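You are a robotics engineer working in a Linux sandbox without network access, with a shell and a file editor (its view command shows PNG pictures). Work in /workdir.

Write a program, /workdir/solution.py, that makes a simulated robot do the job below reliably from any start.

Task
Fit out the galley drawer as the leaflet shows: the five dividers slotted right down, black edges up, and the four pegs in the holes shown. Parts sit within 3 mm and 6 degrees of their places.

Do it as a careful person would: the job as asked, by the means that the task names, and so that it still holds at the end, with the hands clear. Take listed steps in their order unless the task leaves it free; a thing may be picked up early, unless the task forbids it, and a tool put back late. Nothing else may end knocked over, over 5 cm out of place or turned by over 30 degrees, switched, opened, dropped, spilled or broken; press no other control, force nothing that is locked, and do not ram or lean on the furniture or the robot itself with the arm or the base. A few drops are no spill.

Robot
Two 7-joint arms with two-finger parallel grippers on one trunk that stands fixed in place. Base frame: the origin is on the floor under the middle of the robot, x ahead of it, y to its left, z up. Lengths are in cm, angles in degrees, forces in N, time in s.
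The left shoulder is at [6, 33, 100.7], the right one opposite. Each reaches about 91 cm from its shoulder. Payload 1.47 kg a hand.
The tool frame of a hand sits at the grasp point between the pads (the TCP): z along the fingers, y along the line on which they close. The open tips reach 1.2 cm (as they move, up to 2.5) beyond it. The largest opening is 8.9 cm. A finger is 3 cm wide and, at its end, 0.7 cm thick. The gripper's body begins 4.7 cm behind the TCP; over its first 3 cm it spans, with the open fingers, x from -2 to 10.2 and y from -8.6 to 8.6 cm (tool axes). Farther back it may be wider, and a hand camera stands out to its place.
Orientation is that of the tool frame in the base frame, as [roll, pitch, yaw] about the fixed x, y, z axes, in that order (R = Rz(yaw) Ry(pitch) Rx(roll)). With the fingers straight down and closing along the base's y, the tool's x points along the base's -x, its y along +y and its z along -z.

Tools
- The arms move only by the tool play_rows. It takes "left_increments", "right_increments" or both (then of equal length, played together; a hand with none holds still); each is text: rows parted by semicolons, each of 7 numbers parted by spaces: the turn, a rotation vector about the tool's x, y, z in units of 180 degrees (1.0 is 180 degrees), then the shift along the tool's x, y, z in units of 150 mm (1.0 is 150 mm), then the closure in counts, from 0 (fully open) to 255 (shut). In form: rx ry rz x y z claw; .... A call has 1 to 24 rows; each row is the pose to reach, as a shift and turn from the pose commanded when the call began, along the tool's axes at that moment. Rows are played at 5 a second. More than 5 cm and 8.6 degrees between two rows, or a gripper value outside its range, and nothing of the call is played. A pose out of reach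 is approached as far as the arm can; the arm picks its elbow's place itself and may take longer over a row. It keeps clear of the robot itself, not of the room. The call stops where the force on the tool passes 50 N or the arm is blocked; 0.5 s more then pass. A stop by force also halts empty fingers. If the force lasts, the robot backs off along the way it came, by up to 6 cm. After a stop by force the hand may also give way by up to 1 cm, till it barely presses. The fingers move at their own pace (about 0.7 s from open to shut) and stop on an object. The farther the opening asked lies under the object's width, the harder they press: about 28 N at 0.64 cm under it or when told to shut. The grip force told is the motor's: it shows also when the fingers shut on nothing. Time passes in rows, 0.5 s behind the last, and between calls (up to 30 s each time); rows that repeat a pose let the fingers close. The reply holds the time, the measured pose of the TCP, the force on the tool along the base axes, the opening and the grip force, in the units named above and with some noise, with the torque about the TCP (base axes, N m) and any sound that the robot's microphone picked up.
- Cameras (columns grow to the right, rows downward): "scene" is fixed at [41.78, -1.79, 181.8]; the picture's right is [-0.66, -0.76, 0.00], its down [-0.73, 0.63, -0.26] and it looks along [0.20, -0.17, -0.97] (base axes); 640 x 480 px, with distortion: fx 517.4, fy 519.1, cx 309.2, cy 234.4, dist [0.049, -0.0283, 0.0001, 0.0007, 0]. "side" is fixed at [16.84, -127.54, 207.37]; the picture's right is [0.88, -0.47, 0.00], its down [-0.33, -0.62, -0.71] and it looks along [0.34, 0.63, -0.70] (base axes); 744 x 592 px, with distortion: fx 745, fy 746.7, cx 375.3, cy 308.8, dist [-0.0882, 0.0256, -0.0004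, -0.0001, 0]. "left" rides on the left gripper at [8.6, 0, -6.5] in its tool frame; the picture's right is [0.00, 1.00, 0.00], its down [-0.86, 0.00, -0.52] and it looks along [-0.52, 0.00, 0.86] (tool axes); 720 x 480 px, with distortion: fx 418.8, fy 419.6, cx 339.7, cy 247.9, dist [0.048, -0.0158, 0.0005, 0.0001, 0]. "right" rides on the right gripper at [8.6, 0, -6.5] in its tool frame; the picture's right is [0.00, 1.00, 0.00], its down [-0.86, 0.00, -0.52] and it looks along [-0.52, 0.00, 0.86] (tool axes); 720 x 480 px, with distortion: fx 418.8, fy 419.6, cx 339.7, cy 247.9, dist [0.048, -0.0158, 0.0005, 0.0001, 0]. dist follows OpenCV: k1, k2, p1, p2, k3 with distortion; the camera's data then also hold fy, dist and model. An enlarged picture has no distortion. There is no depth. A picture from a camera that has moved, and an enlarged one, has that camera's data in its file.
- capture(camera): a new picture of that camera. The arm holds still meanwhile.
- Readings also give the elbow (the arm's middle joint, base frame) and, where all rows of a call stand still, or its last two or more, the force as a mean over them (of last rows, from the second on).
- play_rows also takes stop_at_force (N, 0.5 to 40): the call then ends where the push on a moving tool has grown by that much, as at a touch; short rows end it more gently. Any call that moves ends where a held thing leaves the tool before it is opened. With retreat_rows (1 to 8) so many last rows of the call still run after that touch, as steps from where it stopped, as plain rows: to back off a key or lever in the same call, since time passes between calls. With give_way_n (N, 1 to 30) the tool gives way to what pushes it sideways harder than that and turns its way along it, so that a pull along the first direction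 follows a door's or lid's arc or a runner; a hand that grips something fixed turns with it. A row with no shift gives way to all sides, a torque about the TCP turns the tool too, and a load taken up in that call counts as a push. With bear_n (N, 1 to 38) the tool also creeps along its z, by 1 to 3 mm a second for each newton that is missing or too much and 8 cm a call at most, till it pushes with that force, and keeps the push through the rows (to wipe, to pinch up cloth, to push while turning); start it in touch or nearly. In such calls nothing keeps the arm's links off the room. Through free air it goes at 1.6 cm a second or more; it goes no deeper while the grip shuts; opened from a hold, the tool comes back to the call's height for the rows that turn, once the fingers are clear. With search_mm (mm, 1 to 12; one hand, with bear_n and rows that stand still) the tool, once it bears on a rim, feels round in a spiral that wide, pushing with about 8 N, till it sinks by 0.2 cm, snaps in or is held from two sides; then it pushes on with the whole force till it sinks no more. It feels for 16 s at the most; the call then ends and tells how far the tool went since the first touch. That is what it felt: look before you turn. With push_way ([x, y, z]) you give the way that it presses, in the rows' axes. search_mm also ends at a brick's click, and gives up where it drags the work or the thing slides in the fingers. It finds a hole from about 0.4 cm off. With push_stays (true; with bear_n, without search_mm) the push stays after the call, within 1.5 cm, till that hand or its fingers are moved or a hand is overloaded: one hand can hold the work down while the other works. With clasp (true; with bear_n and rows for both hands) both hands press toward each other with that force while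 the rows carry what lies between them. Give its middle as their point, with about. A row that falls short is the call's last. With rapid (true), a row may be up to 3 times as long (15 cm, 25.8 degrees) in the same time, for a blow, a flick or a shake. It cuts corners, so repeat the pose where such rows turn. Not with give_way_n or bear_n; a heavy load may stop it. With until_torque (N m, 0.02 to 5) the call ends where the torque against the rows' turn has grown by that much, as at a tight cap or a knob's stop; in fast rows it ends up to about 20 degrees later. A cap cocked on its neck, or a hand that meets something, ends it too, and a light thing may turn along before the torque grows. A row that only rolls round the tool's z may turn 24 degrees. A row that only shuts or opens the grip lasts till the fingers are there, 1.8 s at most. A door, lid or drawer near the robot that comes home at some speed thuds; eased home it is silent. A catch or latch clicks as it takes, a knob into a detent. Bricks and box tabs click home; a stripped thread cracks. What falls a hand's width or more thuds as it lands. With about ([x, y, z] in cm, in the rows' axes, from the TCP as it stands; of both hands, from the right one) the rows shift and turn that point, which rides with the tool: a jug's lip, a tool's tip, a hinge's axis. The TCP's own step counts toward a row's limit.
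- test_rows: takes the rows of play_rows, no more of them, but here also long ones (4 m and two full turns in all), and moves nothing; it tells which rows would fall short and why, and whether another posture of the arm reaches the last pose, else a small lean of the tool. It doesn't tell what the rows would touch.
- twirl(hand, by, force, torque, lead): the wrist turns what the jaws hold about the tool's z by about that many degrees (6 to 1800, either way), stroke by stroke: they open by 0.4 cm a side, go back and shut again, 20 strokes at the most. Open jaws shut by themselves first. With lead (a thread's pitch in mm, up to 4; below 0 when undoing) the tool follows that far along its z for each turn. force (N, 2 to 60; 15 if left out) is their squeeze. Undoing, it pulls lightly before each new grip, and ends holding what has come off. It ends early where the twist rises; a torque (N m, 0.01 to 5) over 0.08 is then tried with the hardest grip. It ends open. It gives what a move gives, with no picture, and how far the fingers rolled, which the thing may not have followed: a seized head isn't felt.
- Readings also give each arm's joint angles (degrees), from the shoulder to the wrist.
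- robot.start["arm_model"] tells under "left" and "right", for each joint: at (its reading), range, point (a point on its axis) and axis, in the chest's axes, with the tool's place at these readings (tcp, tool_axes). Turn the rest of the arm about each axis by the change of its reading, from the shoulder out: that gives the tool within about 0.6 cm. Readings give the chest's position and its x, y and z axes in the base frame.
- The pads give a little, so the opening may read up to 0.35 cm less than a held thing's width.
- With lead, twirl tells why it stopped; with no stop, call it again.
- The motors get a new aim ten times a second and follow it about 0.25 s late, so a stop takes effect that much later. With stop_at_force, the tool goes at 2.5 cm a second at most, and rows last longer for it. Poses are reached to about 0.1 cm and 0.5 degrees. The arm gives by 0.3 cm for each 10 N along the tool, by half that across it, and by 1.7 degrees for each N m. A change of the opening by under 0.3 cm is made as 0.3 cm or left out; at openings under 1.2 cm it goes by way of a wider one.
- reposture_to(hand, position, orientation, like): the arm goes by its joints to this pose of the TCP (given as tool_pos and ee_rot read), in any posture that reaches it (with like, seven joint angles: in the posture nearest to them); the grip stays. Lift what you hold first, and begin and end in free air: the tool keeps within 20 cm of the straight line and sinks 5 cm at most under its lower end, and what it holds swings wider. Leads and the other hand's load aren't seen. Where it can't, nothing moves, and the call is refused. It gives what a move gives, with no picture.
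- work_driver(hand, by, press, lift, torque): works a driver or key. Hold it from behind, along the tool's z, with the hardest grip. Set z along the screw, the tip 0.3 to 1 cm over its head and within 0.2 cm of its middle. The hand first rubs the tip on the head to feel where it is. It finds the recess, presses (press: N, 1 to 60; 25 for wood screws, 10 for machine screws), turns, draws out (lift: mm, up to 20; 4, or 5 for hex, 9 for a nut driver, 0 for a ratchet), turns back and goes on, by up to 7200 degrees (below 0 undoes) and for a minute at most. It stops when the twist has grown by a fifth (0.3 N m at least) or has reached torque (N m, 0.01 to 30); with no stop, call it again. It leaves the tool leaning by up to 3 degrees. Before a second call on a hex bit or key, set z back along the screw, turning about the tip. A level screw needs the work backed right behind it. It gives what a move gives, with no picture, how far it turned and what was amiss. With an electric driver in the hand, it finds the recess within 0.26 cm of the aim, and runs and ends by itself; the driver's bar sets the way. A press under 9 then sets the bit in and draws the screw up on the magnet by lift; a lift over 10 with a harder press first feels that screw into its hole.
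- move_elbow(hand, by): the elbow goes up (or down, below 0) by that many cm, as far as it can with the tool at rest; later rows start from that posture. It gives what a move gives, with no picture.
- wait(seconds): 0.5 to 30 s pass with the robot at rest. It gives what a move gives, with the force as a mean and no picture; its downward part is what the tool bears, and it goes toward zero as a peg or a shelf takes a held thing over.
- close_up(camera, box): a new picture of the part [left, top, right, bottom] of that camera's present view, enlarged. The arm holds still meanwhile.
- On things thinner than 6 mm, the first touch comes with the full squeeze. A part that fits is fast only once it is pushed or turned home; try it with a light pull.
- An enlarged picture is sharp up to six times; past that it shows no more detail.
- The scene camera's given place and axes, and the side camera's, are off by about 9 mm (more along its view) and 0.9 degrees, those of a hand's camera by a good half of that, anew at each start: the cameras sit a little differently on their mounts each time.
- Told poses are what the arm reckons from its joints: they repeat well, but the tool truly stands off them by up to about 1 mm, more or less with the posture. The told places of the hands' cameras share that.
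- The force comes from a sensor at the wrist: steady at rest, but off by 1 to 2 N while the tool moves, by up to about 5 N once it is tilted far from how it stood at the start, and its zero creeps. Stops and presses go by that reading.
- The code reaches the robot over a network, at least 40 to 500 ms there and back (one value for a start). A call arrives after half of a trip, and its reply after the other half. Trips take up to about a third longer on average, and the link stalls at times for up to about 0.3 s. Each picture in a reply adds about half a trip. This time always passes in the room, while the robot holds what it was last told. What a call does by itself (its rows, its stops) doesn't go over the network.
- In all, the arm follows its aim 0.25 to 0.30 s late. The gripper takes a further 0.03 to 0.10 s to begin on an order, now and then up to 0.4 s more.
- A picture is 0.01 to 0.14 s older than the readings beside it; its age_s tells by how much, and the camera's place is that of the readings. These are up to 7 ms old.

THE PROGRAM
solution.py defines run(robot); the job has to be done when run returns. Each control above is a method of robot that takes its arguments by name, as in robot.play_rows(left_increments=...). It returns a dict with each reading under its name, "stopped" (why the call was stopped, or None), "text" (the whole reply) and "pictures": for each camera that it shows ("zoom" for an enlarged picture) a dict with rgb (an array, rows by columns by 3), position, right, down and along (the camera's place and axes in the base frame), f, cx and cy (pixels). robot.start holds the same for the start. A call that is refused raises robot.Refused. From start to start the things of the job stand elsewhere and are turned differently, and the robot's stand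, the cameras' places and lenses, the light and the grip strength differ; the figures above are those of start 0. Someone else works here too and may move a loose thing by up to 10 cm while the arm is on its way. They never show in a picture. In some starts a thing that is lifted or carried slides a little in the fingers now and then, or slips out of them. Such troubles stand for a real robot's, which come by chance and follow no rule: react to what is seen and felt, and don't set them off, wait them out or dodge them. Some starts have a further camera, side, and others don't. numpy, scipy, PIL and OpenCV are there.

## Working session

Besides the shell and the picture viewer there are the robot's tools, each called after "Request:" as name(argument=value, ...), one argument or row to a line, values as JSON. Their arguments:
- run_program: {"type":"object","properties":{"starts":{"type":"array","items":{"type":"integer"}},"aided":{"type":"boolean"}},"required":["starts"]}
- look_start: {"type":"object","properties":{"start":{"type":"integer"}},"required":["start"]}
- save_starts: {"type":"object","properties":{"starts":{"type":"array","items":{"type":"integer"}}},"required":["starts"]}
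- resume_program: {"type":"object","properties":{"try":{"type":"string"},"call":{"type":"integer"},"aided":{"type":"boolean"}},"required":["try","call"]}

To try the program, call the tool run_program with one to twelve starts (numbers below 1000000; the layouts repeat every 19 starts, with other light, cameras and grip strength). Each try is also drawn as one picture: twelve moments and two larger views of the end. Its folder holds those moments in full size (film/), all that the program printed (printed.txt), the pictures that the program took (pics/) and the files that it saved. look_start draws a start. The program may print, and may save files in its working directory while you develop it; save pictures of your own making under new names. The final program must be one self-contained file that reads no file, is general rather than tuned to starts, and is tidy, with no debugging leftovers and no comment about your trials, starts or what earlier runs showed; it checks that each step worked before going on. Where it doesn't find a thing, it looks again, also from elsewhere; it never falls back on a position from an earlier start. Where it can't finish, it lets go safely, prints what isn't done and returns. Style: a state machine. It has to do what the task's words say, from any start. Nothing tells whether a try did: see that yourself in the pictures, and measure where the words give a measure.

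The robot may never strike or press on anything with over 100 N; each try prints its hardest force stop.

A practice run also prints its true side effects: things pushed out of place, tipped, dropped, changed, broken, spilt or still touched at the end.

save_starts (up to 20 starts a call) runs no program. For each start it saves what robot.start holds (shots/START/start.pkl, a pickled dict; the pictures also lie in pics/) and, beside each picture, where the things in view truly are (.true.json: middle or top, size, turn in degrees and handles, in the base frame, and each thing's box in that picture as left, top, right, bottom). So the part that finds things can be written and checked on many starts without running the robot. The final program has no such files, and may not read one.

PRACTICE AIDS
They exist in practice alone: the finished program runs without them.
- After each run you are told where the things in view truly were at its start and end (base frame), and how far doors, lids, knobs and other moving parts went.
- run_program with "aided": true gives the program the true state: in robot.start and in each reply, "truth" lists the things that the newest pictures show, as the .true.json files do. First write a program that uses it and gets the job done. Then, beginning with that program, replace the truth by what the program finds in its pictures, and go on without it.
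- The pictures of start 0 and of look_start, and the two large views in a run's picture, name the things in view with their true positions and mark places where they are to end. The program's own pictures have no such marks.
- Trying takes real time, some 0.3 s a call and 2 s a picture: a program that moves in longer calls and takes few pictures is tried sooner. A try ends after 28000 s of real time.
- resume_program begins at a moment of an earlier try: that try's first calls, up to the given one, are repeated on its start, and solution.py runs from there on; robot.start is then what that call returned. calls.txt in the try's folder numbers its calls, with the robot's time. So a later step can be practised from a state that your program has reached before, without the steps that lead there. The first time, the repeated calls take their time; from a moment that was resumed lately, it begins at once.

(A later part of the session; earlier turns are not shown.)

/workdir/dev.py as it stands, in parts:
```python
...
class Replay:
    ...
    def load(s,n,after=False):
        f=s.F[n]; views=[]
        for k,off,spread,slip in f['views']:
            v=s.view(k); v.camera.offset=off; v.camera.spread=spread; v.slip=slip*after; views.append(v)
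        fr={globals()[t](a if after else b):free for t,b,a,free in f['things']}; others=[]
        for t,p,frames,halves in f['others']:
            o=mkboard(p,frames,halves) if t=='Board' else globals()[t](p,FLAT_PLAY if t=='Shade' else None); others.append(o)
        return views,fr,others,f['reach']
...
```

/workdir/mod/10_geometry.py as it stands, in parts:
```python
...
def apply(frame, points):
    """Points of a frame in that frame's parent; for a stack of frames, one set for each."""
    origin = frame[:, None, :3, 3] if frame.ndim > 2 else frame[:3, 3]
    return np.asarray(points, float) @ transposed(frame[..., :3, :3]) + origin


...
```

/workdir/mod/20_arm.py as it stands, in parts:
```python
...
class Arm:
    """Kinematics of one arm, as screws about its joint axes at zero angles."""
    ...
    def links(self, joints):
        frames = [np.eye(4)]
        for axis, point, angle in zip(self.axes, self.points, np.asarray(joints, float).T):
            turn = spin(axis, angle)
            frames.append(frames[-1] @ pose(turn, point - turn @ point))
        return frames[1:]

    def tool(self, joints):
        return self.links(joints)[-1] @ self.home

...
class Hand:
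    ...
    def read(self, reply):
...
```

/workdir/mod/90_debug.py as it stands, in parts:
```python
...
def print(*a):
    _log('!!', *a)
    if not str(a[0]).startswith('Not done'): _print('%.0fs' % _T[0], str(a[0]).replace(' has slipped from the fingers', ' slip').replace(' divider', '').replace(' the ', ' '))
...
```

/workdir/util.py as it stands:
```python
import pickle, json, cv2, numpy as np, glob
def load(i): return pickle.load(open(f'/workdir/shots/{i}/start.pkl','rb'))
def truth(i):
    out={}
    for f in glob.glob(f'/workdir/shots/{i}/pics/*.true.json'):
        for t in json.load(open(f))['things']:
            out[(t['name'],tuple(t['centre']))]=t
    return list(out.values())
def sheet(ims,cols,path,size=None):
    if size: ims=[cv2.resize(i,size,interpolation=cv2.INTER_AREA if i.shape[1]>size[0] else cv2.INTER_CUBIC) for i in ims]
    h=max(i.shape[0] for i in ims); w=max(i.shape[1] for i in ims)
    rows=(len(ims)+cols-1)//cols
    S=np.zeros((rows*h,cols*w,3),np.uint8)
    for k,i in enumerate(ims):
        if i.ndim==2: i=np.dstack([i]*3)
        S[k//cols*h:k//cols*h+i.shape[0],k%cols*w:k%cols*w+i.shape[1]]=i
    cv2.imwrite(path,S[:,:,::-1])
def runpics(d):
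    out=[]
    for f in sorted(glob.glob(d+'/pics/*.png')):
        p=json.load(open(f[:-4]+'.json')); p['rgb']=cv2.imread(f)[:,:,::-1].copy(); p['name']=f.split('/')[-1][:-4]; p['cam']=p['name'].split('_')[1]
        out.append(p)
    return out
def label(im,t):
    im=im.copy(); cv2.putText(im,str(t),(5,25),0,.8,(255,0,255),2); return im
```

Request:
run_program(
  starts=[70,71,72,73,74,75,76,77,78,79,80,81],
)

```text
start 70: the program ran to its end; ended at 742 s after 483 calls; force stops 0; side effects: none; picture: runs/023_start70/film.png
truly, at the start (base frame, cm): galley drawer middle [70.9, 1.0, 77.9], turned -81.0 degrees; cross divider middle [72.4, 39.7, 76.9], turned -20.0 degrees; cross divider middle [70.7, 35.0, 76.9], turned -20.0 degrees; cross divider middle [69.0, 30.3, 76.9], turned -20.0 degrees; comb divider middle [72.0, -23.0, 76.9], turned 0.0 degrees; comb divider middle [72.0, -28.0, 76.9], turned 0.0 degrees; bowl peg middle [60.3, -41.3, 77.5], turned -133.0 degrees; bowl peg middle [58.0, -36.2, 77.5], turned 133.0 degrees; bowl peg middle [68.9, -38.3, 77.5], turned -10.0 degrees; bowl peg middle [88.0, -39.7, 77.5], turned 148.0 degrees
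truly, at the end (base frame, cm): galley drawer middle [69.6, 0.8, 77.9], turned -82.0 degrees; cross divider middle [70.3, 2.9, 78.1], turned 8.0 degrees; cross divider middle [71.2, -3.0, 78.1], turned 8.0 degrees; cross divider middle [72.0, -9.0, 78.1], turned 8.0 degrees; comb divider middle [68.0, -5.8, 78.1], turned -82.0 degrees; comb divider middle [75.0, -4.9, 78.1], turned -82.0 degrees; bowl peg middle [73.6, 8.0, 78.1], turned -51.0 degrees; bowl peg middle [72.7, 14.9, 78.1], turned -114.0 degrees; bowl peg middle [64.8, 13.8, 78.1], turned 87.0 degrees; bowl peg middle [65.8, 6.8, 78.1], turned -114.0 degrees; parts board middle [70.7, 35.0, 74.9], turned -110.0 degrees
END t=742 cpu=123 setbacks=0 open=0

start 71: the program ran to its end; ended at 1181 s after 712 calls; force stops 0; side effects: none; picture: runs/023_start71/film.png
truly, at the start (base frame, cm): galley drawer middle [72.1, 1.2, 77.9], turned -90.0 degrees; cross divider middle [68.7, 36.3, 76.9], turned 0.0 degrees; cross divider middle [68.8, 31.3, 76.9], turned 0.0 degrees; cross divider middle [68.8, 26.3, 76.9], turned 0.0 degrees; comb divider middle [72.8, -21.9, 76.9], turned -2.0 degrees; comb divider middle [72.6, -26.9, 76.9], turned -2.0 degrees; bowl peg middle [53.7, -27.1, 77.5], turned -145.0 degrees; bowl peg middle [57.0, -40.9, 77.5], turned -91.0 degrees; bowl peg middle [74.2, -46.7, 77.5], turned 14.0 degrees; bowl peg middle [91.5, -37.3, 77.5], turned -1.0 degrees; parts board middle [72.6, -27.4, 74.9], turned -92.0 degrees; parts board middle [68.8, 31.3, 74.9], turned -90.0 degrees
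truly, at the end (base frame, cm): galley drawer middle [70.6, 1.8, 77.9], turned -90.0 degrees; cross divider middle [71.7, -8.2, 78.1], turned 0.0 degrees; cross divider middle [71.7, -2.1, 78.1], turned 0.0 degrees; cross divider middle [71.7, 3.9, 78.1], turned 0.0 degrees; comb divider middle [68.1, -4.6, 78.1], turned -90.0 degrees; comb divider middle [75.3, -4.5, 78.1], turned -90.0 degrees; bowl peg middle [75.6, 15.4, 78.1], turned -55.0 degrees; bowl peg middle [75.7, 8.3, 78.1], turned -1.0 degrees; bowl peg middle [67.6, 8.3, 78.1], turned 78.0 degrees; bowl peg middle [67.6, 15.3, 78.1], turned 83.0 degrees; parts board middle [68.8, 31.4, 74.9], turned -90.0 degrees
640s carry: peg slip
1029s insert: peg slip
END t=1181 cpu=179 setbacks=2 open=0

start 72: the program ran to its end; ended at 752 s after 467 calls; force stops 0; side effects: none; picture: runs/023_start72/film.png
truly, at the start (base frame, cm): galley drawer middle [70.1, 1.6, 77.9], turned -91.0 degrees; cross divider middle [73.4, 37.4, 76.9], turned -8.0 degrees; cross divider middle [72.7, 32.4, 76.9], turned -8.0 degrees; cross divider middle [72.0, 27.5, 76.9], turned -8.0 degrees; comb divider middle [66.0, -22.3, 76.9], turned 3.0 degrees; comb divider middle [66.3, -27.3, 76.9], turned 3.0 degrees; bowl peg middle [66.2, -42.4, 77.5], turned 142.0 degrees; bowl peg middle [78.9, -39.9, 77.5], turned 150.0 degrees; bowl peg middle [69.6, -33.5, 78.3], turned -87.0 degrees; bowl peg middle [83.1, -23.3, 77.5], turned -13.0 degrees; parts board middle [66.3, -27.8, 74.9], turned -87.0 degrees
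truly, at the end (base frame, cm): galley drawer middle [68.8, 1.6, 77.9], turned -91.0 degrees; cross divider middle [69.9, 3.6, 78.1], turned -1.0 degrees; cross divider middle [69.7, -8.4, 78.1], turned -1.0 degrees; cross divider middle [69.8, -2.4, 78.1], turned -1.0 degrees; comb divider middle [73.4, -4.9, 78.1], turned -91.0 degrees; comb divider middle [66.2, -4.8, 78.1], turned -91.0 degrees; bowl peg middle [74.0, 15.0, 78.1], turned -113.0 degrees; bowl peg middle [66.1, 15.1, 78.1], turned -121.0 degrees; bowl peg middle [74.0, 8.0, 78.1], turned -12.0 degrees; bowl peg middle [66.0, 8.2, 78.1], turned 77.0 degrees; parts board middle [66.3, -27.8, 74.9], turned -87.0 degrees
END t=752 cpu=123 setbacks=0 open=0

start 73: the program ran to its end; ended at 955 s after 622 calls; force stops 0; side effects: none; picture: runs/023_start73/film.png
truly, at the start (base frame, cm): galley drawer middle [68.1, -7.8, 77.9], turned -93.0 degrees; cross divider middle [73.1, 29.3, 76.9], turned 19.0 degrees; cross divider middle [74.8, 24.6, 76.9], turned 19.0 degrees; cross divider middle [76.5, 19.9, 76.9], turned 19.0 degrees; comb divider middle [71.0, -31.8, 76.9], turned 0.0 degrees; comb divider middle [71.1, -36.8, 76.9], turned 0.0 degrees; bowl peg middle [57.3, -52.7, 77.5], turned -171.0 degrees; bowl peg middle [56.9, -48.1, 77.5], turned -91.0 degrees; bowl peg middle [62.3, -52.3, 77.5], turned -108.0 degrees; bowl peg middle [78.4, -48.8, 77.5], turned -90.0 degrees; parts board middle [71.1, -37.3, 74.9], turned -90.0 degrees
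truly, at the end (base frame, cm): galley drawer middle [68.1, -7.8, 77.9], turned -93.0 degrees; cross divider middle [68.6, -17.8, 78.1], turned -3.0 degrees; cross divider middle [68.9, -11.8, 78.1], turned -3.0 degrees; cross divider middle [69.3, -5.9, 78.1], turned -3.0 degrees; comb divider middle [72.4, -14.4, 78.1], turned -93.0 degrees; comb divider middle [65.2, -14.0, 78.1], turned -93.0 degrees; bowl peg middle [65.5, -1.2, 78.1], turned -60.0 degrees; bowl peg middle [65.9, 5.9, 78.1], turned 55.0 degrees; bowl peg middle [73.5, -1.6, 78.1], turned -40.0 degrees; bowl peg middle [73.8, 5.4, 78.1], turned 10.0 degrees; parts board middle [71.1, -37.5, 74.9], turned -90.0 degrees
395s pick: comb slip
758s carry: peg slip
END t=955 cpu=159 setbacks=2 open=0

start 74: the program ran to its end; ended at 1006 s after 574 calls; force stops 0; side effects: none; picture: runs/023_start74/film.png
truly, at the start (base frame, cm): galley drawer middle [68.9, 6.7, 77.9], turned -90.0 degrees; cross divider middle [69.3, 44.7, 76.9], turned -11.0 degrees; cross divider middle [68.4, 39.8, 76.9], turned -11.0 degrees; cross divider middle [67.4, 34.9, 76.9], turned -11.0 degrees; comb divider middle [76.9, -16.6, 76.9], turned -5.0 degrees; comb divider middle [76.4, -21.6, 76.9], turned -5.0 degrees; bowl peg middle [70.2, -36.5, 77.5], turned -97.0 degrees; bowl peg middle [56.9, -30.8, 77.5], turned -23.0 degrees; bowl peg middle [75.2, -30.7, 78.2], turned 53.0 degrees; bowl peg middle [79.5, -36.0, 77.5], turned -23.0 degrees; parts board middle [68.4, 39.8, 74.9], turned -101.0 degrees
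truly, at the end (base frame, cm): galley drawer middle [67.3, 6.5, 77.9], turned -90.0 degrees; cross divider middle [68.5, 8.5, 78.1], turned -1.0 degrees; cross divider middle [68.4, 2.5, 78.1], turned -1.0 degrees; cross divider middle [68.3, -3.5, 78.1], turned -1.0 degrees; comb divider middle [64.8, 0.2, 78.1], turned -91.0 degrees; comb divider middle [72.0, 0.1, 78.1], turned -91.0 degrees; bowl peg middle [72.5, 13.0, 78.1], turned -23.0 degrees; bowl peg middle [72.5, 20.0, 78.1], turned 63.0 degrees; bowl peg middle [64.4, 13.1, 78.1], turned 146.0 degrees; bowl peg middle [64.5, 20.0, 78.1], turned 66.0 degrees; parts board middle [68.4, 39.8, 74.9], turned -101.0 degrees
494s pick: comb slip
END t=1006 cpu=156 setbacks=1 open=0

start 75: the program ran to its end; ended at 1005 s after 620 calls; force stops 0; side effects: none; picture: runs/023_start75/film.png
truly, at the start (base frame, cm): galley drawer middle [70.8, -5.0, 77.9], turned -89.0 degrees; cross divider middle [78.5, 30.9, 76.9], turned -12.0 degrees; cross divider middle [77.4, 26.0, 76.9], turned -12.0 degrees; cross divider middle [76.4, 21.1, 76.9], turned -12.0 degrees; comb divider middle [71.3, -27.9, 76.9], turned 1.0 degrees; comb divider middle [71.4, -32.9, 76.9], turned 1.0 degrees; bowl peg middle [56.9, -46.4, 77.5], turned -86.0 degrees; bowl peg middle [60.3, -51.8, 77.5], turned -12.0 degrees; bowl peg middle [64.9, -50.6, 77.5], turned -141.0 degrees; bowl peg middle [87.1, -47.3, 77.5], turned 11.0 degrees
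truly, at the end (base frame, cm): galley drawer middle [69.6, -5.1, 77.9], turned -89.0 degrees; cross divider middle [70.7, -3.1, 78.1], turned 1.0 degrees; cross divider middle [70.7, -9.1, 78.1], turned 1.0 degrees; cross divider middle [70.8, -15.1, 78.1], turned 1.0 degrees; comb divider middle [67.2, -11.6, 78.1], turned -89.0 degrees; comb divider middle [74.4, -11.4, 78.1], turned -89.0 degrees; bowl peg middle [74.4, 8.5, 78.1], turned 19.0 degrees; bowl peg middle [74.6, 1.5, 78.1], turned 68.0 degrees; bowl peg middle [66.4, 8.3, 78.1], turned -49.0 degrees; bowl peg middle [66.6, 1.3, 78.1], turned 117.0 degrees
677s insert: peg slip
END t=1004 cpu=148 setbacks=1 open=0

start 76: the program ran to its end; ended at 895 s after 481 calls; force stops 0; side effects: none; picture: runs/023_start76/film.png
truly, at the start (base frame, cm): galley drawer middle [70.3, -9.8, 77.9], turned -91.0 degrees; cross divider middle [74.7, 25.1, 76.9], turned 0.0 degrees; cross divider middle [74.6, 20.1, 76.9], turned 0.0 degrees; cross divider middle [74.6, 15.1, 76.9], turned 0.0 degrees; comb divider middle [72.0, -33.0, 76.9], turned 0.0 degrees; comb divider middle [72.0, -38.0, 76.9], turned 0.0 degrees; bowl peg middle [62.9, -52.7, 77.5], turned 5.0 degrees; bowl peg middle [73.6, -49.2, 77.5], turned -3.0 degrees; bowl peg middle [74.9, -54.4, 77.5], turned 72.0 degrees; bowl peg middle [89.7, -42.7, 77.5], turned 134.0 degrees; parts board middle [74.6, 20.1, 74.9], turned -90.0 degrees
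truly, at the end (base frame, cm): galley drawer middle [69.0, -4.2, 77.9], turned -101.0 degrees; cross divider middle [70.6, -2.5, 78.1], turned -11.0 degrees; cross divider middle [69.4, -8.3, 78.1], turned -11.0 degrees; cross divider middle [68.1, -14.2, 78.1], turned -11.0 degrees; comb divider middle [72.4, -11.3, 78.1], turned -102.0 degrees; comb divider middle [65.4, -10.0, 78.1], turned -102.0 degrees; bowl peg middle [76.6, 8.1, 78.1], turned 98.0 degrees; bowl peg middle [75.3, 1.2, 78.1], turned 91.0 degrees; bowl peg middle [68.7, 9.7, 78.1], turned 165.0 degrees; bowl peg middle [67.4, 2.8, 78.1], turned -147.0 degrees
END t=894 cpu=122 setbacks=0 open=0

start 77: the program ran to its end; ended at 1001 s after 651 calls; force stops 0; side effects: none; picture: runs/023_start77/film.png
truly, at the start (base frame, cm): galley drawer middle [71.5, 12.1, 77.9], turned -90.0 degrees; cross divider middle [73.5, 47.4, 76.9], turned -12.0 degrees; cross divider middle [72.5, 42.5, 76.9], turned -12.0 degrees; cross divider middle [71.4, 37.7, 76.9], turned -12.0 degrees; comb divider middle [72.0, -13.0, 76.9], turned 0.0 degrees; comb divider middle [72.0, -18.0, 76.9], turned 0.0 degrees; bowl peg middle [56.3, -18.9, 77.5], turned -137.0 degrees; bowl peg middle [70.1, -33.2, 77.5], turned -102.0 degrees; bowl peg middle [66.0, -31.8, 77.5], turned -90.0 degrees; bowl peg middle [88.8, -24.5, 77.5], turned 8.0 degrees; parts board middle [72.0, -18.5, 74.9], turned -90.0 degrees
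truly, at the end (base frame, cm): galley drawer middle [70.2, 11.9, 77.9], turned -92.0 degrees; cross divider middle [71.3, 13.8, 78.1], turned -2.0 degrees; cross divider middle [71.1, 7.9, 78.1], turned -2.0 degrees; cross divider middle [70.9, 1.9, 78.1], turned -2.0 degrees; comb divider middle [74.6, 5.3, 78.1], turned -92.0 degrees; comb divider middle [67.3, 5.6, 78.1], turned -92.0 degrees; bowl peg middle [75.7, 25.2, 78.1], turned -4.0 degrees; bowl peg middle [67.7, 25.5, 78.1], turned -13.0 degrees; bowl peg middle [75.4, 18.2, 78.1], turned -17.0 degrees; bowl peg middle [67.4, 18.5, 78.1], turned 97.0 degrees
END t=1001 cpu=137 setbacks=0 open=0

start 78: the program ran to its end; ended at 989 s after 502 calls; force stops 0; side effects: none; picture: runs/023_start78/film.png
truly, at the start (base frame, cm): galley drawer middle [72.3, 9.8, 77.9], turned -87.0 degrees; cross divider middle [66.6, 47.6, 76.9], turned 5.0 degrees; cross divider middle [67.1, 42.6, 76.9], turned 5.0 degrees; cross divider middle [67.5, 37.7, 76.9], turned 5.0 degrees; comb divider middle [72.0, -13.0, 76.9], turned 0.0 degrees; comb divider middle [72.0, -18.0, 76.9], turned 0.0 degrees; bowl peg middle [60.6, -30.1, 77.5], turned -108.0 degrees; bowl peg middle [72.1, -33.0, 77.5], turned -38.0 degrees; bowl peg middle [75.0, -24.3, 78.3], turned -90.0 degrees; bowl peg middle [88.3, -25.1, 75.0], turned -92.0 degrees; parts board middle [67.1, 42.6, 74.9], turned -85.0 degrees; parts board middle [72.0, -18.5, 74.9], turned -90.0 degrees
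truly, at the end (base frame, cm): galley drawer middle [70.9, 9.7, 77.9], turned -88.0 degrees; cross divider middle [72.2, 5.7, 78.1], turned 2.0 degrees; cross divider middle [72.4, -0.3, 78.1], turned 2.0 degrees; cross divider middle [72.0, 11.7, 78.1], turned 2.0 degrees; comb divider middle [75.8, 3.5, 78.1], turned -88.0 degrees; comb divider middle [68.7, 3.2, 78.1], turned -88.0 degrees; bowl peg middle [75.5, 23.4, 78.1], turned -150.0 degrees; bowl peg middle [75.7, 16.4, 78.1], turned 25.0 degrees; bowl peg middle [67.4, 23.1, 78.1], turned 2.0 degrees; bowl peg middle [67.7, 16.1, 78.1], turned 133.0 degrees; parts board middle [67.1, 42.6, 74.9], turned -85.0 degrees
END t=987 cpu=127 setbacks=0 open=0

start 79: the program ran to its end; ended at 984 s after 627 calls; force stops 0; side effects: none; picture: runs/023_start79/film.png
truly, at the start (base frame, cm): galley drawer middle [72.9, 5.8, 77.9], turned -93.0 degrees; cross divider middle [75.2, 42.6, 76.9], turned 13.0 degrees; cross divider middle [76.3, 37.7, 76.9], turned 13.0 degrees; cross divider middle [77.4, 32.8, 76.9], turned 13.0 degrees; comb divider middle [73.8, -17.4, 76.9], turned 2.0 degrees; comb divider middle [74.0, -22.4, 76.9], turned 2.0 degrees; bowl peg middle [60.6, -38.7, 77.5], turned 99.0 degrees; bowl peg middle [68.7, -34.6, 77.5], turned 67.0 degrees; bowl peg middle [76.1, -35.3, 77.5], turned -95.0 degrees; bowl peg middle [80.1, -40.6, 77.5], turned 25.0 degrees
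truly, at the end (base frame, cm): galley drawer middle [71.2, 6.2, 77.9], turned -92.0 degrees; cross divider middle [71.9, -3.8, 78.1], turned -2.0 degrees; cross divider middle [72.1, 2.1, 78.1], turned -2.0 degrees; cross divider middle [72.3, 8.1, 78.1], turned -2.0 degrees; comb divider middle [68.5, -0.1, 78.1], turned -92.0 degrees; comb divider middle [75.7, -0.3, 78.1], turned -92.0 degrees; bowl peg middle [76.7, 19.5, 78.1], turned 174.0 degrees; bowl peg middle [76.5, 12.5, 78.1], turned 140.0 degrees; bowl peg middle [68.7, 19.8, 78.1], turned -7.0 degrees; bowl peg middle [68.5, 12.8, 78.1], turned 113.0 degrees
297s carry: cross slip
482s pick: comb slip
END t=984 cpu=196 setbacks=2 open=0

start 80: the program ran to its end; ended at 754 s after 485 calls; force stops 0; side effects: none; picture: runs/023_start80/film.png
truly, at the start (base frame, cm): galley drawer middle [68.6, 6.2, 77.9], turned -84.0 degrees; cross divider middle [74.4, 40.7, 76.9], turned -3.0 degrees; cross divider middle [74.1, 35.7, 76.9], turned -3.0 degrees; cross divider middle [73.9, 30.7, 76.9], turned -3.0 degrees; comb divider middle [72.0, -18.0, 76.9], turned 0.0 degrees; comb divider middle [72.0, -23.0, 76.9], turned 0.0 degrees; bowl peg middle [69.4, -43.1, 77.5], turned 146.0 degrees; bowl peg middle [55.8, -24.0, 77.5], turned -137.0 degrees; bowl peg middle [88.9, -27.2, 77.5], turned 24.0 degrees; bowl peg middle [80.6, -39.8, 77.5], turned -65.0 degrees; parts board middle [72.0, -23.5, 74.9], turned -90.0 degrees
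truly, at the end (base frame, cm): galley drawer middle [67.4, 5.9, 77.9], turned -84.0 degrees; cross divider middle [68.2, 8.0, 78.1], turned 6.0 degrees; cross divider middle [68.9, 2.0, 78.1], turned 6.0 degrees; cross divider middle [69.6, -3.9, 78.1], turned 6.0 degrees; comb divider middle [65.6, -0.8, 78.1], turned -84.0 degrees; comb divider middle [72.8, 0.1, 78.1], turned -84.0 degrees; bowl peg middle [71.7, 12.9, 78.1], turned -114.0 degrees; bowl peg middle [70.9, 19.9, 78.1], turned -56.0 degrees; bowl peg middle [63.8, 12.0, 78.1], turned 124.0 degrees; bowl peg middle [63.0, 19.0, 78.1], turned 32.0 degrees
END t=753 cpu=123 setbacks=0 open=0

start 81: the program ran to its end; ended at 872 s after 471 calls; force stops 0; side effects: none; picture: runs/023_start81/film.png
truly, at the start (base frame, cm): galley drawer middle [73.1, 10.7, 77.9], turned -84.0 degrees; cross divider middle [74.7, 44.2, 76.9], turned -1.0 degrees; cross divider middle [74.7, 39.2, 76.9], turned -1.0 degrees; cross divider middle [74.6, 34.2, 76.9], turned -1.0 degrees; comb divider middle [72.0, -13.0, 76.9], turned 0.0 degrees; comb divider middle [72.0, -18.0, 76.9], turned 0.0 degrees; bowl peg middle [56.5, -15.6, 77.5], turned 46.0 degrees; bowl peg middle [65.2, -30.9, 75.0], turned -179.0 degrees; bowl peg middle [69.9, -30.9, 77.5], turned -139.0 degrees; bowl peg middle [90.7, -24.6, 77.5], turned -167.0 degrees
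truly, at the end (base frame, cm): galley drawer middle [71.6, 10.5, 77.9], turned -85.0 degrees; cross divider middle [72.5, 12.6, 78.1], turned 5.0 degrees; cross divider middle [73.0, 6.7, 78.1], turned 5.0 degrees; cross divider middle [73.6, 0.7, 78.1], turned 5.0 degrees; comb divider middle [76.8, 4.6, 78.1], turned -85.0 degrees; comb divider middle [69.7, 4.0, 78.1], turned -85.0 degrees; bowl peg middle [75.4, 24.4, 78.1], turned 6.0 degrees; bowl peg middle [68.1, 16.7, 78.1], turned -13.0 degrees; bowl peg middle [76.0, 17.5, 78.1], turned -74.0 degrees; bowl peg middle [67.4, 23.7, 78.1], turned -72.0 degrees
END t=871 cpu=136 setbacks=0 open=0
```

```bash
cd /workdir; G='STATE (move|put|find|recover)|CAL|missing|!!|SLIP|search' ./st 23 76 | cut -c1-230 | head -40; for s in 70 71 72 73 74 75 76 77 78 79 80 81; do echo $s $(grep -c "STATE calibrate" runs/023_start$s/log.txt) $(grep -c "STATE move_drawer" runs/023_start$s/log.txt) $(grep -c "STATE find_parts" runs/023_start$s/log.txt) $(grep -c "STATE hand_over" runs/023_start$s/log.txt) $(grep -c "STATE pick" runs/023_start$s/log.txt) $(grep -c "STATE insert" runs/023_start$s/log.txt) $(grep -c "REFUSED" runs/023_start$s/log.txt) $(grep -c "STOP" runs/023_start$s/log.txt) $(grep -c "SOUND" runs/023_start$s/log.txt); done
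```

```text
 9.7 search [2] dra[72. -9.6 74.] t0 251/263/1
 9.7 search [2] lea[92.2 -17.8 74.] t0 61/61/1
 86.7 search [3] dra[71.3 -9.5 74.] t0 259/263/1
 86.7 search [4] dra[71.8 -9.7 74.] t0 254/259/1
 86.7 search [5] dra[71. -10. 74.] t0 313/322/1
 86.7 search [6] dra[71.5 -9.9 74.] t0 277/286/1
 86.7 search [7] dra[70.8 -9.7 74.] t0 316/324/1
 86.7 search [8] dra[71.3 -9.8 74.] t0 297/308/1
 86.7 search [9] dra[71.3 -9.5 74.] t0 299/306/1
 86.7 search [10] dra[71.6 -9.6 74.] t0 315/323/1
 86.7 search [11] dra[71.2 -9.4 74.] t0 280/289/1
 86.7 search [12] dra[71.3 -9.5 74.] t0 315/320/1
 86.7 search [13] dra[71. -9.7 74.] t0 282/288/1
 86.7 search [14] dra[71. -9.8 74.] t0 270/280/1
 86.7 search [15] dra[71.3 -9.5 74.] t0 259/263/1
 86.7 search [16] dra[71.8 -9.7 74.] t0 254/259/1
 86.7 search [3] dra[71.3 -9.8 74.] t0 259/263/1
 86.7 search [4] dra[71.3 -9.8 74.] t0 254/259/1
 86.7 search [5] dra[71.4 -9.8 74.] t0 314/323/1
 86.7 search [6] dra[71.4 -9.8 74.] t0 277/285/1
 86.7 search [7] dra[71.4 -9.8 73.9] t0 319/327/1
 86.7 search [8] dra[71.3 -9.8 73.9] t0 297/307/1
 86.7 search [9] dra[71.3 -9.8 74.] t0 300/307/1
 86.7 search [10] dra[71.4 -9.9 74.] t0 318/325/1
 86.7 search [11] dra[71.3 -9.8 74.] t0 281/290/1
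 86.7 search [12] dra[71.3 -9.8 73.9] t0 319/322/1
 86.7 search [13] dra[71.3 -9.8 74.] t0 287/292/1
 86.7 search [14] dra[71.3 -9.8 74.] t0 273/279/1
 86.7 search [15] dra[71.3 -9.8 74.] t0 259/263/1
 86.7 search [16] dra[71.3 -9.8 74.] t0 254/259/1
 86.7 CAL [71.35 -9.81 73.94] scene [0.24 0.09 -0.45 0.2 0.47 -0.49] right [0.32 0.04 0.23 -0.28 0.41 -0.16] left [0.03 -0.54 -0.99 -0.05 0.42 -0.17] side [-0.39 -0.45 -0.71 -0.3 0.09 -0.54]
 86.7 search [17] lea[92.8 -18. 73.9] t0 64/64/1
 86.7 STATE find_parts
 139.0 missing#5 10s v18-22 cro[74.6 15.1 76.8] t0 235/266/3 com[72. -33. 76.8] t0 207/218/4 cro[74.7 25.1 76.8] t0 219/248/3 com[72. -38. 76.8] t0 221/252/4 cro[74.7 20.1 76.9] t0 209/248/3 
 868.6 STATE put_drawer_back
 868.6 STATE find_parts
 893.9 missing#88 0s v153-159
 893.9 STATE put_drawer_back
70 1 2 2 0 9 9 1 1 0
71 1 3 5 2 10 9 3 2 0
72 1 2 2 0 9 9 0 0 0
73 1 0 4 0 11 11 3 1 0
74 1 2 3 0 10 10 2 1 0
75 1 2 3 0 10 10 5 6 0
76 1 0 2 0 10 11 0 0 0
77 1 2 2 1 9 16 33 1 0
78 1 2 2 1 9 9 1 1 0
79 1 2 4 0 11 11 0 1 0
80 1 2 2 0 9 9 0 1 0
81 1 2 2 0 9 9 0 0 0
```

```bash
cd /workdir; grep -n -E "STATE|REFUSED" runs/023_start77/log.txt | cut -c1-200 | sed 's/  */ /g' | awk '{k=$3; if(k==p && k=="REFUSED"){c++} else {if(c)print "   (+"c")"; c=0; print}; p=k}' | tail -n +14 | head -90
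```

```text
159: 251.4 STATE insert
176: 284.6 STATE choose
177: 284.6 STATE pick left cross divider at (-2, 0) in the drawer cost 1.6 tool [-0.39 0. 2.56] [ 0.31 -0. -0.95] W0.6+1.4 [73.5 47.4 76.7] t1
187: 304.3 STATE carry
190: 307.0 STATE insert
207: 339.1 STATE choose
208: 339.1 STATE pick left comb divider at (6.38, 3.6) in the drawer cost 5.9 tool [-5.19 0. 2.56] [ 0.31 -0. -0.95] W0.6+1.4 [ 71.9 -13. 76.7] t0
218: 358.6 STATE carry
224: 367.4 STATE insert
228: 371.1 REFUSED reposture_to it found no way there; nothing moved [-71. -51. 82. 135. 1. 1. 54.] [-52. -94. 94. 114. 20. 29. 78.]
   (+7)
252: 385.3 STATE carry
258: 393.5 STATE insert
266: 401.7 STATE carry
274: 412.7 STATE insert
278: 416.5 REFUSED reposture_to it found no way there; nothing moved [-71. -51. 82. 135. 1. 1. 54.] [-52. -94. 94. 114. 20. 29. 78.]
   (+7)
302: 428.8 STATE carry
316: 447.2 STATE insert
324: 455.5 STATE carry
337: 471.4 STATE insert
340: 476.4 REFUSED reposture_to it found no way there; nothing moved [-55. -72. 74. 139. 2. 59. 54.] [-52. -94. 94. 114. 20. 29. 78.]
   (+5)
360: 496.6 STATE carry
361: 496.6 STATE hand_over
369: 510.0 REFUSED reposture_to it found no way there; nothing moved [ -1. 36. 13. 86. -43. 16. -48.] [ -10. 34. 16. 101. -100. -40. -2.]
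   (+1)
384: 520.4 STATE carry
388: 525.5 REFUSED reposture_to it found no way there; nothing moved [ 10. 39. -9. 101. -83. -51. -12.] [ 9. 39. 1. 86. -36. 10. -52.]
395: 532.5 STATE insert
400: 537.6 REFUSED reposture_to it found no way there; nothing moved [-71. -51. 82. 135. 1. 1. 54.] [-52. -94. 94. 114. 20. 29. 78.]
   (+7)
424: 550.3 STATE carry
430: 560.1 STATE insert
439: 569.0 STATE carry
446: 578.9 STATE insert
468: 617.9 STATE choose
469: 617.9 STATE pick right comb divider at (6.38, -3.6) in the drawer cost 3.8 tool [0. 0. 2.68] [ 0. -0. -1.] W0.6+1.4 [ 71.9 -18. 76.7] t1
479: 636.5 STATE carry
484: 642.5 STATE insert
505: 680.4 STATE choose
506: 680.4 STATE pick left peg at (-13.5, 4) in the drawer cost 2.5 tool [-0.48 0. 2.82] [ 0.34 -0. -0.94] W2.0+1.4 [ 56.2 -18.9 77.3] t0
517: 703.9 STATE carry
523: 709.7 STATE insert
547: 747.3 STATE choose
548: 747.3 STATE pick right peg at (-6.5, 4) in the drawer cost 2.1 tool [-0.81 0. 3.55] [ 0.57 -0. -0.82] W2.0+1.4 [ 65.9 -31.8 77.3] t0
557: 766.5 STATE carry
560: 770.5 STATE insert
588: 809.7 STATE choose
589: 809.7 STATE pick right peg at (-13.5, -4) in the drawer cost 2.0 tool [-1.08 0. 3.31] [ 0.77 -0. -0.64] W2.0+1.4 [ 70.1 -33.3 77.3] t0
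600: 830.1 STATE carry
604: 835.4 STATE insert
627: 869.3 STATE choose
628: 869.3 STATE pick right peg at (-6.5, -4) in the drawer cost 2.6 tool [-0.81 0. 3.55] [ 0.57 -0. -0.82] W2.0+1.4 [ 88.9 -24.5 77.1] t0
639: 890.0 STATE carry
642: 895.1 STATE insert
676: 941.4 STATE choose
677: 941.4 STATE put_drawer_back
678: 941.4 STATE move_drawer right [ 6.54 -0.15] cost 2.8 tool [ 7. -12.15 6.49] [ 0. -0. -1.] W2.7+1.4 [64.7 11.9 73.9] t0
695: 976.3 STATE choose
696: 976.3 STATE put_drawer_back
697: 976.3 STATE find_parts
717:1000.9 STATE choose
718:1000.9 STATE put_drawer_back
719:1000.9 STATE finish
```

```bash
cd /workdir; sed -n '208,268p;384,468p' runs/023_start77/log.txt | grep -v REFUSED | cut -c1-220 | sed 's/  */ /g'
```

```text
 339.1 STATE pick left comb divider at (6.38, 3.6) in the drawer cost 5.9 tool [-5.19 0. 2.56] [ 0.31 -0. -0.95] W0.6+1.4 [ 71.9 -13. 76.7] t0
 341.6 grip left 2.0 -> 2.0 [ 0.1 0.3 -0.3]
 344.2 repose left True [ 61. 25. 103.] dq 3 w 2.0
 346.1 repose left True [ 64. -13. 86.] dq 0 w 2.0
 346.1 repose left True [ 64. -13. 86.] dq 0 w 2.0
 347.2 fit#26 [61, 62, 63] comb 120/154/3 d=[ 0.07 -0.06 -0.01 0.1 0.02 0.09]
 349.7 slide left True to [ 64.61 -13.01 85.94] err [ 0.04 -0.06 0.04] rot 0.18 F [-0.1 0.2 -0.5] w 2.0 slack 3.1
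 353.9 slide left True to [ 66.77 -13.05 79.28] err [ 0.03 -0.03 0.01] rot 0.06 F [ 0. 0.3 -0.1] w 2.0 slack 2.0
 355.0 grip left 0 -> 0.65 [-0.1 0.6 -0.2]
 358.6 slide left True to [ 66.79 -13.07 86.48] err [-0.11 0.01 -0.05] rot 0.14 F [ 0.1 0.1 -1. ] w 0.65 slack 1.6
 358.6 STATE carry
 360.5 repose left True [ 66. -12. 91.] dq 2 w 0.65
 363.5 repose left True [68. 0. 91.] dq 1 w 0.65
 365.6 repose left True [67. 10. 93.] dq 2 w 0.65
 365.6 repose left True [67. 10. 93.] dq 2 w 0.65
 367.4 repose left True [68. 10. 88.] dq 1 w 0.65
 367.4 STATE insert
 369.3 repose right True [ 49. -37. 116.] dq 1 w 8.88
 371.1 repose right True [ 62. -21. 106.] dq 3 w 8.88
 371.1 repose right True [ 62. -21. 106.] dq 3 w 8.88
 373.3 repose right True [ 58. -3. 104.] dq 0 w 8.88
 379.4 slide right True to [53.78 4. 99.55] err [-0.03 0.02 0. ] rot 0.43 F [ 0.6 -0.5 0.4] w 8.88 slack 21.8
 379.4 repose right True [ 54. 4. 100.] dq 33 w 8.88
 379.4 repose right False [ 54. 4. 100.] dq 37 w 8.88
 379.4 repose right False [ 54. 4. 100.] dq 37 w 8.88
 381.9 slide right True to [51.57 6.92 97.51] err [ 0.03 -0.02 0.01] rot 0.19 F [ 0.7 -0.3 0.2] w 8.88 slack 20.4
 381.9 repose right True [52. 7. 98.] dq 29 w 8.88
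 381.9 repose right False [52. 7. 98.] dq 48 w 8.88
 383.6 slide right True to [51. 7.39 96.65] err [-0.1 0.04 0.02] rot 0.32 F [1. 0. 0.3] w 8.88 slack 20.0
 383.6 repose right True [51. 7. 97.] dq 13 w 8.88
 383.6 repose right False [51. 7. 97.] dq 25 w 8.88
 383.6 repose right False [51. 7. 97.] dq 49 w 8.88
 385.3 fit#27 [64, 65, 66] drawe 279/287/3 d=[ 0.01 0.04 0. 0. 0. -0.05]
 385.3 fit#28 [64, 65, 66] comb 71/91/3 d=[-0.06 -0.1 0.01 -1.43 0.3 0.08]
 385.3 fit#29 [64, 65, 66] comb 75/94/3 d=[-0.06 -0.1 -0.37 -1.29 0.18 0.03]
 385.3 fit#30 [64, 65, 66] comb 67/89/3 d=[-0. 0.04 -0.1 0.17 -0.08 0.07] drawe 278/286/3 d=[ 0.01 -0. 0. 0. 0. 0. ]
 385.3 STATE carry
 388.6 repose right True [ 46. -30. 103.] dq 1 w 8.88
 390.6 repose right True [ 22. -40. 84.] dq 2 w 8.88
 390.6 repose right True [ 22. -40. 84.] dq 2 w 8.88
 392.6 repose right True [ 35. -43. 101.] dq 0 w 8.88
 393.5 repose left True [68. 11. 88.] dq 0 w 0.65
 393.5 STATE insert
 395.9 repose right True [ 60. -19. 97.] dq 3 w 8.88
 399.4 repose right True [54. 1. 90.] dq 106 w 8.88
 399.4 repose right True [54. 1. 90.] dq 106 w 8.88
 401.7 fit#31 [67, 68, 69, 70] drawe 430/464/4 d=[-0.01 -0.04 0. 0. 0. 0. ]
 401.7 fit#32 [67, 68, 69, 70] comb 136/150/4 d=[ 0.01 0.01 0.07 -0.42 -0.07 -0.25]
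 401.7 fit#33 [67, 68, 69, 70] comb 122/173/4 d=[-0.03 -0.07 0.04 -0.43 -0.12 -0.29]
 401.7 fit#34 [67, 68, 69, 70] comb 129/151/4 d=[ 0.03 0.06 -0.01 0.37 -0.12 0.04] drawe 428/454/4 d=[-0.01 0.02 0. -0. 0. -0.01]
 401.7 STATE carry
 405.2 repose right True [53. -1. 87.] dq 4 w 8.88
 407.1 repose right True [ 50. -2. 101.] dq 2 w 8.88
 520.4 STATE carry
 523.5 repose right True [ 55. -38. 101.] dq 2 w 1.95
 525.5 repose right True [ 35. -43. 101.] dq 0 w 1.95
 525.5 repose right True [ 35. -43. 101.] dq 0 w 1.95
 527.1 repose left True [77. 11. 94.] dq 2 w 0.65
 528.6 repose left True [82. 18. 94.] dq 2 w 0.65
 528.6 repose left True [82. 18. 94.] dq 2 w 0.65
 530.7 repose left True [67. 10. 93.] dq 1 w 0.65
 530.7 repose left True [67. 10. 93.] dq 1 w 0.65
 532.5 repose left True [68. 10. 88.] dq 1 w 0.65
 532.5 STATE insert
 534.0 grip right 8.9 -> 8.85 [ 0.2 -0.1 0.8]
 535.8 repose right True [ 49. -37. 115.] dq 0 w 8.85
 537.6 repose right True [ 62. -21. 106.] dq 3 w 8.85
 537.6 repose right True [ 62. -21. 106.] dq 3 w 8.85
 539.2 repose right True [ 58. -3. 104.] dq 0 w 8.85
 544.4 slide right True to [53.77 4.04 99.58] err [ 0.02 0.01 -0.03] rot 0.26 F [ 0.7 -0.8 0.1] w 8.85 slack 21.6
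 544.4 repose right True [ 54. 4. 100.] dq 33 w 8.85
 544.4 repose right False [ 54. 4. 100.] dq 37 w 8.85
 544.4 repose right False [ 54. 4. 100.] dq 37 w 8.85
 547.0 slide right True to [51.58 6.95 97.45] err [ 0.03 -0.02 0.01] rot 0.31 F [ 0.7 -0.3 0.2] w 8.85 slack 20.3
 547.0 repose right True [52. 7. 97.] dq 29 w 8.85
 547.0 repose right False [52. 7. 97.] dq 47 w 8.85
 548.5 slide right True to [51.02 7.37 96.64] err [ 0.07 -0.03 0.03] rot 0.24 F [ 0.7 -0.5 0.2] w 8.85 slack 19.9
 548.5 repose right True [51. 7. 97.] dq 13 w 8.85
 548.5 repose right False [51. 7. 97.] dq 25 w 8.85
 548.5 repose right False [51. 7. 97.] dq 49 w 8.85
 550.3 fit#50 [85, 86, 87] drawe 273/289/3 d=[-0. 0. 0. -0. 0. -0.04]
 550.3 fit#51 [85, 86, 87] comb 71/87/3 d=[ 0.02 0.14 0.47 3.73 -0.94 -0.1 ]
 550.3 fit#52 [85, 86, 87] comb 75/89/3 d=[ 0.01 0.15 0.45 2.42 -0.59 -0.28]
 550.3 fit#53 [85, 86, 87] comb 66/87/3 d=[-0. -0. -0.15 -1.3 0.3 -0.33] drawe 277/286/3 d=[-0.03 -0.01 0. 0. 0. 0.1 ]
 550.3 STATE carry
 554.0 repose right True [ 62. -24. 106.] dq 0 w 8.85
 555.8 repose right True [ 47. -38. 117.] dq 1 w 8.85
 558.4 repose right True [ 35. -43. 101.] dq 0 w 8.85
 558.4 repose right True [ 35. -43. 101.] dq 0 w 8.85
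 560.1 repose left True [68. 10. 88.] dq 0 w 0.65
 560.1 STATE insert
 563.2 repose right True [ 60. -15. 106.] dq 1 w 8.85
 565.3 repose right True [ 49. 2. 101.] dq 2 w 8.85
 565.3 repose right True [ 49. 2. 101.] dq 2 w 8.85
 566.8 repose right True [53. 5. 90.] dq 1 w 8.85
 569.0 fit#54 [88, 89, 90, 91] drawe 411/431/4 d=[ 0.02 0. 0. -0. 0. -0.11]
 569.0 fit#55 [88, 89, 90, 91] comb 125/138/4 d=[ 0.02 0.03 0.12 0.12 -0.16 0.31]
 569.0 fit#56 [88, 89, 90, 91] comb 113/144/4 d=[ 0.02 0.04 -0.07 -0.39 -0.06 0.33]
 569.0 fit#57 [88, 89, 90, 91] comb 128/140/4 d=[ 0.01 0.03 0. 0.15 -0.22 0.07] drawe 416/435/4 d=[ 0. -0. 0. -0. 0. 0.01]
 569.0 STATE carry
 571.7 repose right True [53. 4. 95.] dq 0 w 8.85
 573.9 repose right True [ 62. -12. 107.] dq 2 w 8.85
 577.0 repose right True [ 34. -43. 106.] dq 1 w 8.85
 577.0 repose right True [ 34. -43. 106.] dq 1 w 8.85
 578.0 repose right True [ 35. -43. 101.] dq 0 w 8.85
 578.9 repose left True [68. 10. 88.] dq 1 w 0.65
 578.9 STATE insert
 582.0 repose right True [ 60. -15. 106.] dq 2 w 8.85
 584.1 repose right True [ 49. 2. 101.] dq 2 w 8.85
 584.1 repose right True [ 49. 2. 101.] dq 2 w 8.85
 585.4 repose right True [53. 5. 90.] dq 1 w 8.85
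 587.6 fit#58 [92, 93, 94, 95] drawe 405/430/4 d=[-0. 0.02 0. -0. 0. -0.01]
 587.6 fit#59 [92, 93, 94, 95] comb 128/149/4 d=[-0.02 0.01 -0.03 -0.97 0.26 0.02]
 587.6 fit#60 [92, 93, 94, 95] comb 116/148/4 d=[-0.01 0.04 -0.02 -0.41 0. 0.02]
 587.6 fit#61 [92, 93, 94, 95] comb 127/150/4 d=[ 0.01 0.06 -0.01 0.15 0.05 -0. ] drawe 404/416/4 d=[ 0. -0.01 0. -0. 0. 0.02]
 590.4 slide left True to [68.02 10.01 86.56] err [-0.01 0.04 0.01] rot 0.22 F [-0.3 -0.4 -0.3] w 0.65 slack 6.0
 599.9 slide left True to [68.01 10.05 80.45] err [ 0.06 -0.04 0.06] rot 0.14 F [-0.3 -0.7 0.8] w 0.65 slack 6.7
 601.0 grip left 1.6 -> 1.6 [-0.1 -0.5 0.2]
 604.4 slide left True to [68.58 12.14 87.07] err [-0.06 -0.01 -0.01] rot 0.10 F [-0.2 -0.6 -0.2] w 1.6 slack 5.9
 605.5 fit#62 [96, 97, 98, 99] drawe 464/484/4 d=[-0.01 0.01 0. -0. 0. -0.03]
 605.5 fit#63 [96, 97, 98, 99] drawe 464/484/4 d=[-0. 0. 0. -0. 0. 0.] comb 138/161/4 d=[ 0.02 -0.02 -0.05 0.24 0.69 -0.15]
 608.6 repose right True [53. 4. 95.] dq 1 w 8.85
 610.8 repose right True [ 62. -15. 103.] dq 3 w 8.85
 612.9 repose right True [ 35. -43. 101.] dq 0 w 8.85
 612.9 repose right True [ 35. -43. 101.] dq 0 w 8.85
 615.4 repose left True [ 56. 33. 101.] dq 1 w 1.6
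 617.9 repose left True [ 35. 43. 101.] dq 0 w 1.6
 617.9 repose left True [ 35. 43. 101.] dq 0 w 1.6
 617.9 STATE choose
```

```bash
cd /workdir; python - <<'EOF'
import glob,re,collections
import numpy as np
np.set_printoptions(suppress=True,linewidth=200)
rows=[]
for f in sorted(glob.glob('runs/02[0-3]_start*/log.txt')):
    L=open(f).read().split('\n'); st=''
    for i,l in enumerate(L):
        if 'STATE' in l: st=l.split()[2]
        if 'REFUSED' in l:
            m=re.findall(r'\[([^\]]*)\]',l)
            if len(m)<2: print(f,l); continue
            a,b=[np.array(x.split(),float) for x in m[-2:]]
            nxt=next(x for x in L[i:] if 'repose' in x and 'REFUSED' not in x)
            rows.append((f[5:16],st,nxt.split()[2],a,b,l.split('reposture_to')[1].split('[')[0][:40],nxt))
print(len(rows),collections.Counter(r[5] for r in rows))
seen=set()
for r in rows:
    if abs(r[3]-r[4]).max()<=20.5 and (r[0],tuple(r[4]//8)) not in seen:
        seen.add((r[0],tuple(r[4]//8))); print(r[0],r[1],r[2],r[3].astype(int),r[4].astype(int),re.sub(' +',' ',r[6])[18:60])
EOF
```

```text
69 Counter({' it found no way there; nothing moved ': 69})
022_start58 find_parts right [ 17 -45  14 162  89  11 -80] [ 14 -54  29 173 106  -2 -78] t True [ 39. -24. 100.] dq 1 w 8.88
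023_start71 find_parts right [-32 -61  61 163 139  29 -90] [-39 -68  73 168 153  26 -92] t True [ 45. -29. 97.] dq 18 w 8.85
023_start73 find_parts right [ -24  -51   40  166  140   26 -113] [ -29  -58   50  173  154   23 -116] t True [ 42. -33. 97.] dq 15 w 8.89
023_start77 insert right [-62 -72  88 124  11  15  66] [-57 -83  91 119  16  22  72] t True [ 54. 4. 100.] dq 33 w 8.88
023_start77 insert right [-57 -70  93 120 -17  22  95] [-55 -82  94 117   2  25  87] t True [52. 7. 98.] dq 29 w 8.88
023_start77 insert right [-56 -68  98 116 -28  28 107] [-55 -74  97 115 -16  29 100] t True [51. 7. 97.] dq 13 w 8.88
023_start77 insert right [-55 -72  74 139   2  59  54] [-54 -83  84 127  11  44  66] t True [ 50. -10. 103.] dq 19 w 8.88
023_start77 insert right [-53 -70  86 126  -8  44  80] [-52 -82  90 120   6  37  79] t True [ 50. 0. 100.] dq 21 w 8.88
023_start77 insert right [-53 -70  93 120 -15  37  94] [-52 -82  94 117   3  33  86] t True [50. 5. 97.] dq 23 w 8.88
```

```bash
cd /workdir; cat > tmp/a12.py <<'EOF'
exec(open('dev.py').read())
s=load(1); a=Arm(s,'right'); print(a.range.T, a.shoulder)
for q in ([-62,-72,88,124,11,15,66],[-57,-83,91,119,16,22,72],[-55,-74,97,115,-16,29,100],[-56,-68,98,116,-28,28,107],[-55,-72,74,139,2,59,54],[-54,-83,84,127,11,44,66],[-52,-94,94,114,20,29,78],[-71,-51,82,135,1,1,54],[17,-45,14,162,89,11,-80],[14,-54,29,173,106,-2,-78],[-39,-68,73,168,153,26,-92],[-32,-61,61,163,139,29,-90]):
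    L=a.links(q); print(q, apply(L[2],a.elbow).round(), apply(L[4],a.wrist).round(), a.tool(q)[:3,3].round())
EOF
python tmp/a12.py; grep -n "elbow" runs/023_start77/calls.txt | head -3; head -c 600 runs/023_start77/calls.txt
```

```text
[[-175. -116. -175.   -3. -175.  -95. -175.]
 [ 175.  118.  175.  181.  175.  178.  175.]] [  5.98 -33.01 100.7 ]
[-62, -72, 88, 124, 11, 15, 66] [ -2.  -6. 110.] [ 32.  -2. 107.] [ 58.  -3. 104.]
[-57, -83, 91, 119, 16, 22, 72] [ -5.  -6. 104.] [ 28.   4. 102.] [ 54.   4. 100.]
[-55, -74, 97, 115, -16, 29, 100] [ -6.  -7. 108.] [ 25.   8. 102.] [51.  8. 97.]
[-56, -68, 98, 116, -28, 28, 107] [ -5.  -7. 111.] [ 26.   7. 104.] [51.  7. 97.]
[-55, -72, 74, 139, 2, 59, 54] [ -6.  -8. 111.] [ 29. -10. 112.] [ 43. -30. 103.]
[-54, -83, 84, 127, 11, 44, 66] [ -7.  -6. 105.] [ 28.   0. 106.] [ 50. -11. 103.]
[-52, -94, 94, 114, 20, 29, 78] [-8. -7. 98.] [24.  9. 96.] [49. 10. 94.]
[-71, -51, 82, 135, 1, 1, 54] [  4. -10. 120.] [ 37. -17. 111.] [ 62. -21. 106.]
[17, -45, 14, 162, 89, 11, -80] [-11. -37. 125.] [ 20. -23. 116.] [ 43. -17. 105.]
[14, -54, 29, 173, 106, -2, -78] [-15. -36. 122.] [ 15. -22. 111.] [ 39. -23. 100.]
[-39, -68, 73, 168, 153, 26, -92] [-12. -12. 113.] [ 22. -21. 105.] [ 45. -28.  97.]
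[-32, -61, 61, 163, 139, 29, -90] [-12. -16. 117.] [ 22. -20. 110.] [ 46. -21. 101.]
1 2.3 s reposture_to
2 4.6 s reposture_to
3 6.7 s reposture_to
4 8.8 s reposture_to
5 9.0 s capture
6 11.5 s close_up
7 11.7 s close_up
8 14.3 s reposture_to
9 16.0 s reposture_to
10 17.1 s wait
11 17.2 s capture
12 20.1 s reposture_to
13 22.1 s reposture_to
14 23.3 s wait
15 23.4 s capture
16 26.1 s reposture_to
17 27.9 s reposture_to
18 29.0 s wait
19 29.1 s capture
20 32.1 s reposture_to
21 34.2 s reposture_to
22 35.3 s wait
23 35.4 s capture
24 37.1 s reposture_to
25 38.2 s wait
26 38.3 s capture
27 40.9 s reposture_to
28 42.5 s reposture_to
29 45.0 s reposture_to
30 46.7 s reposture_to
31
```

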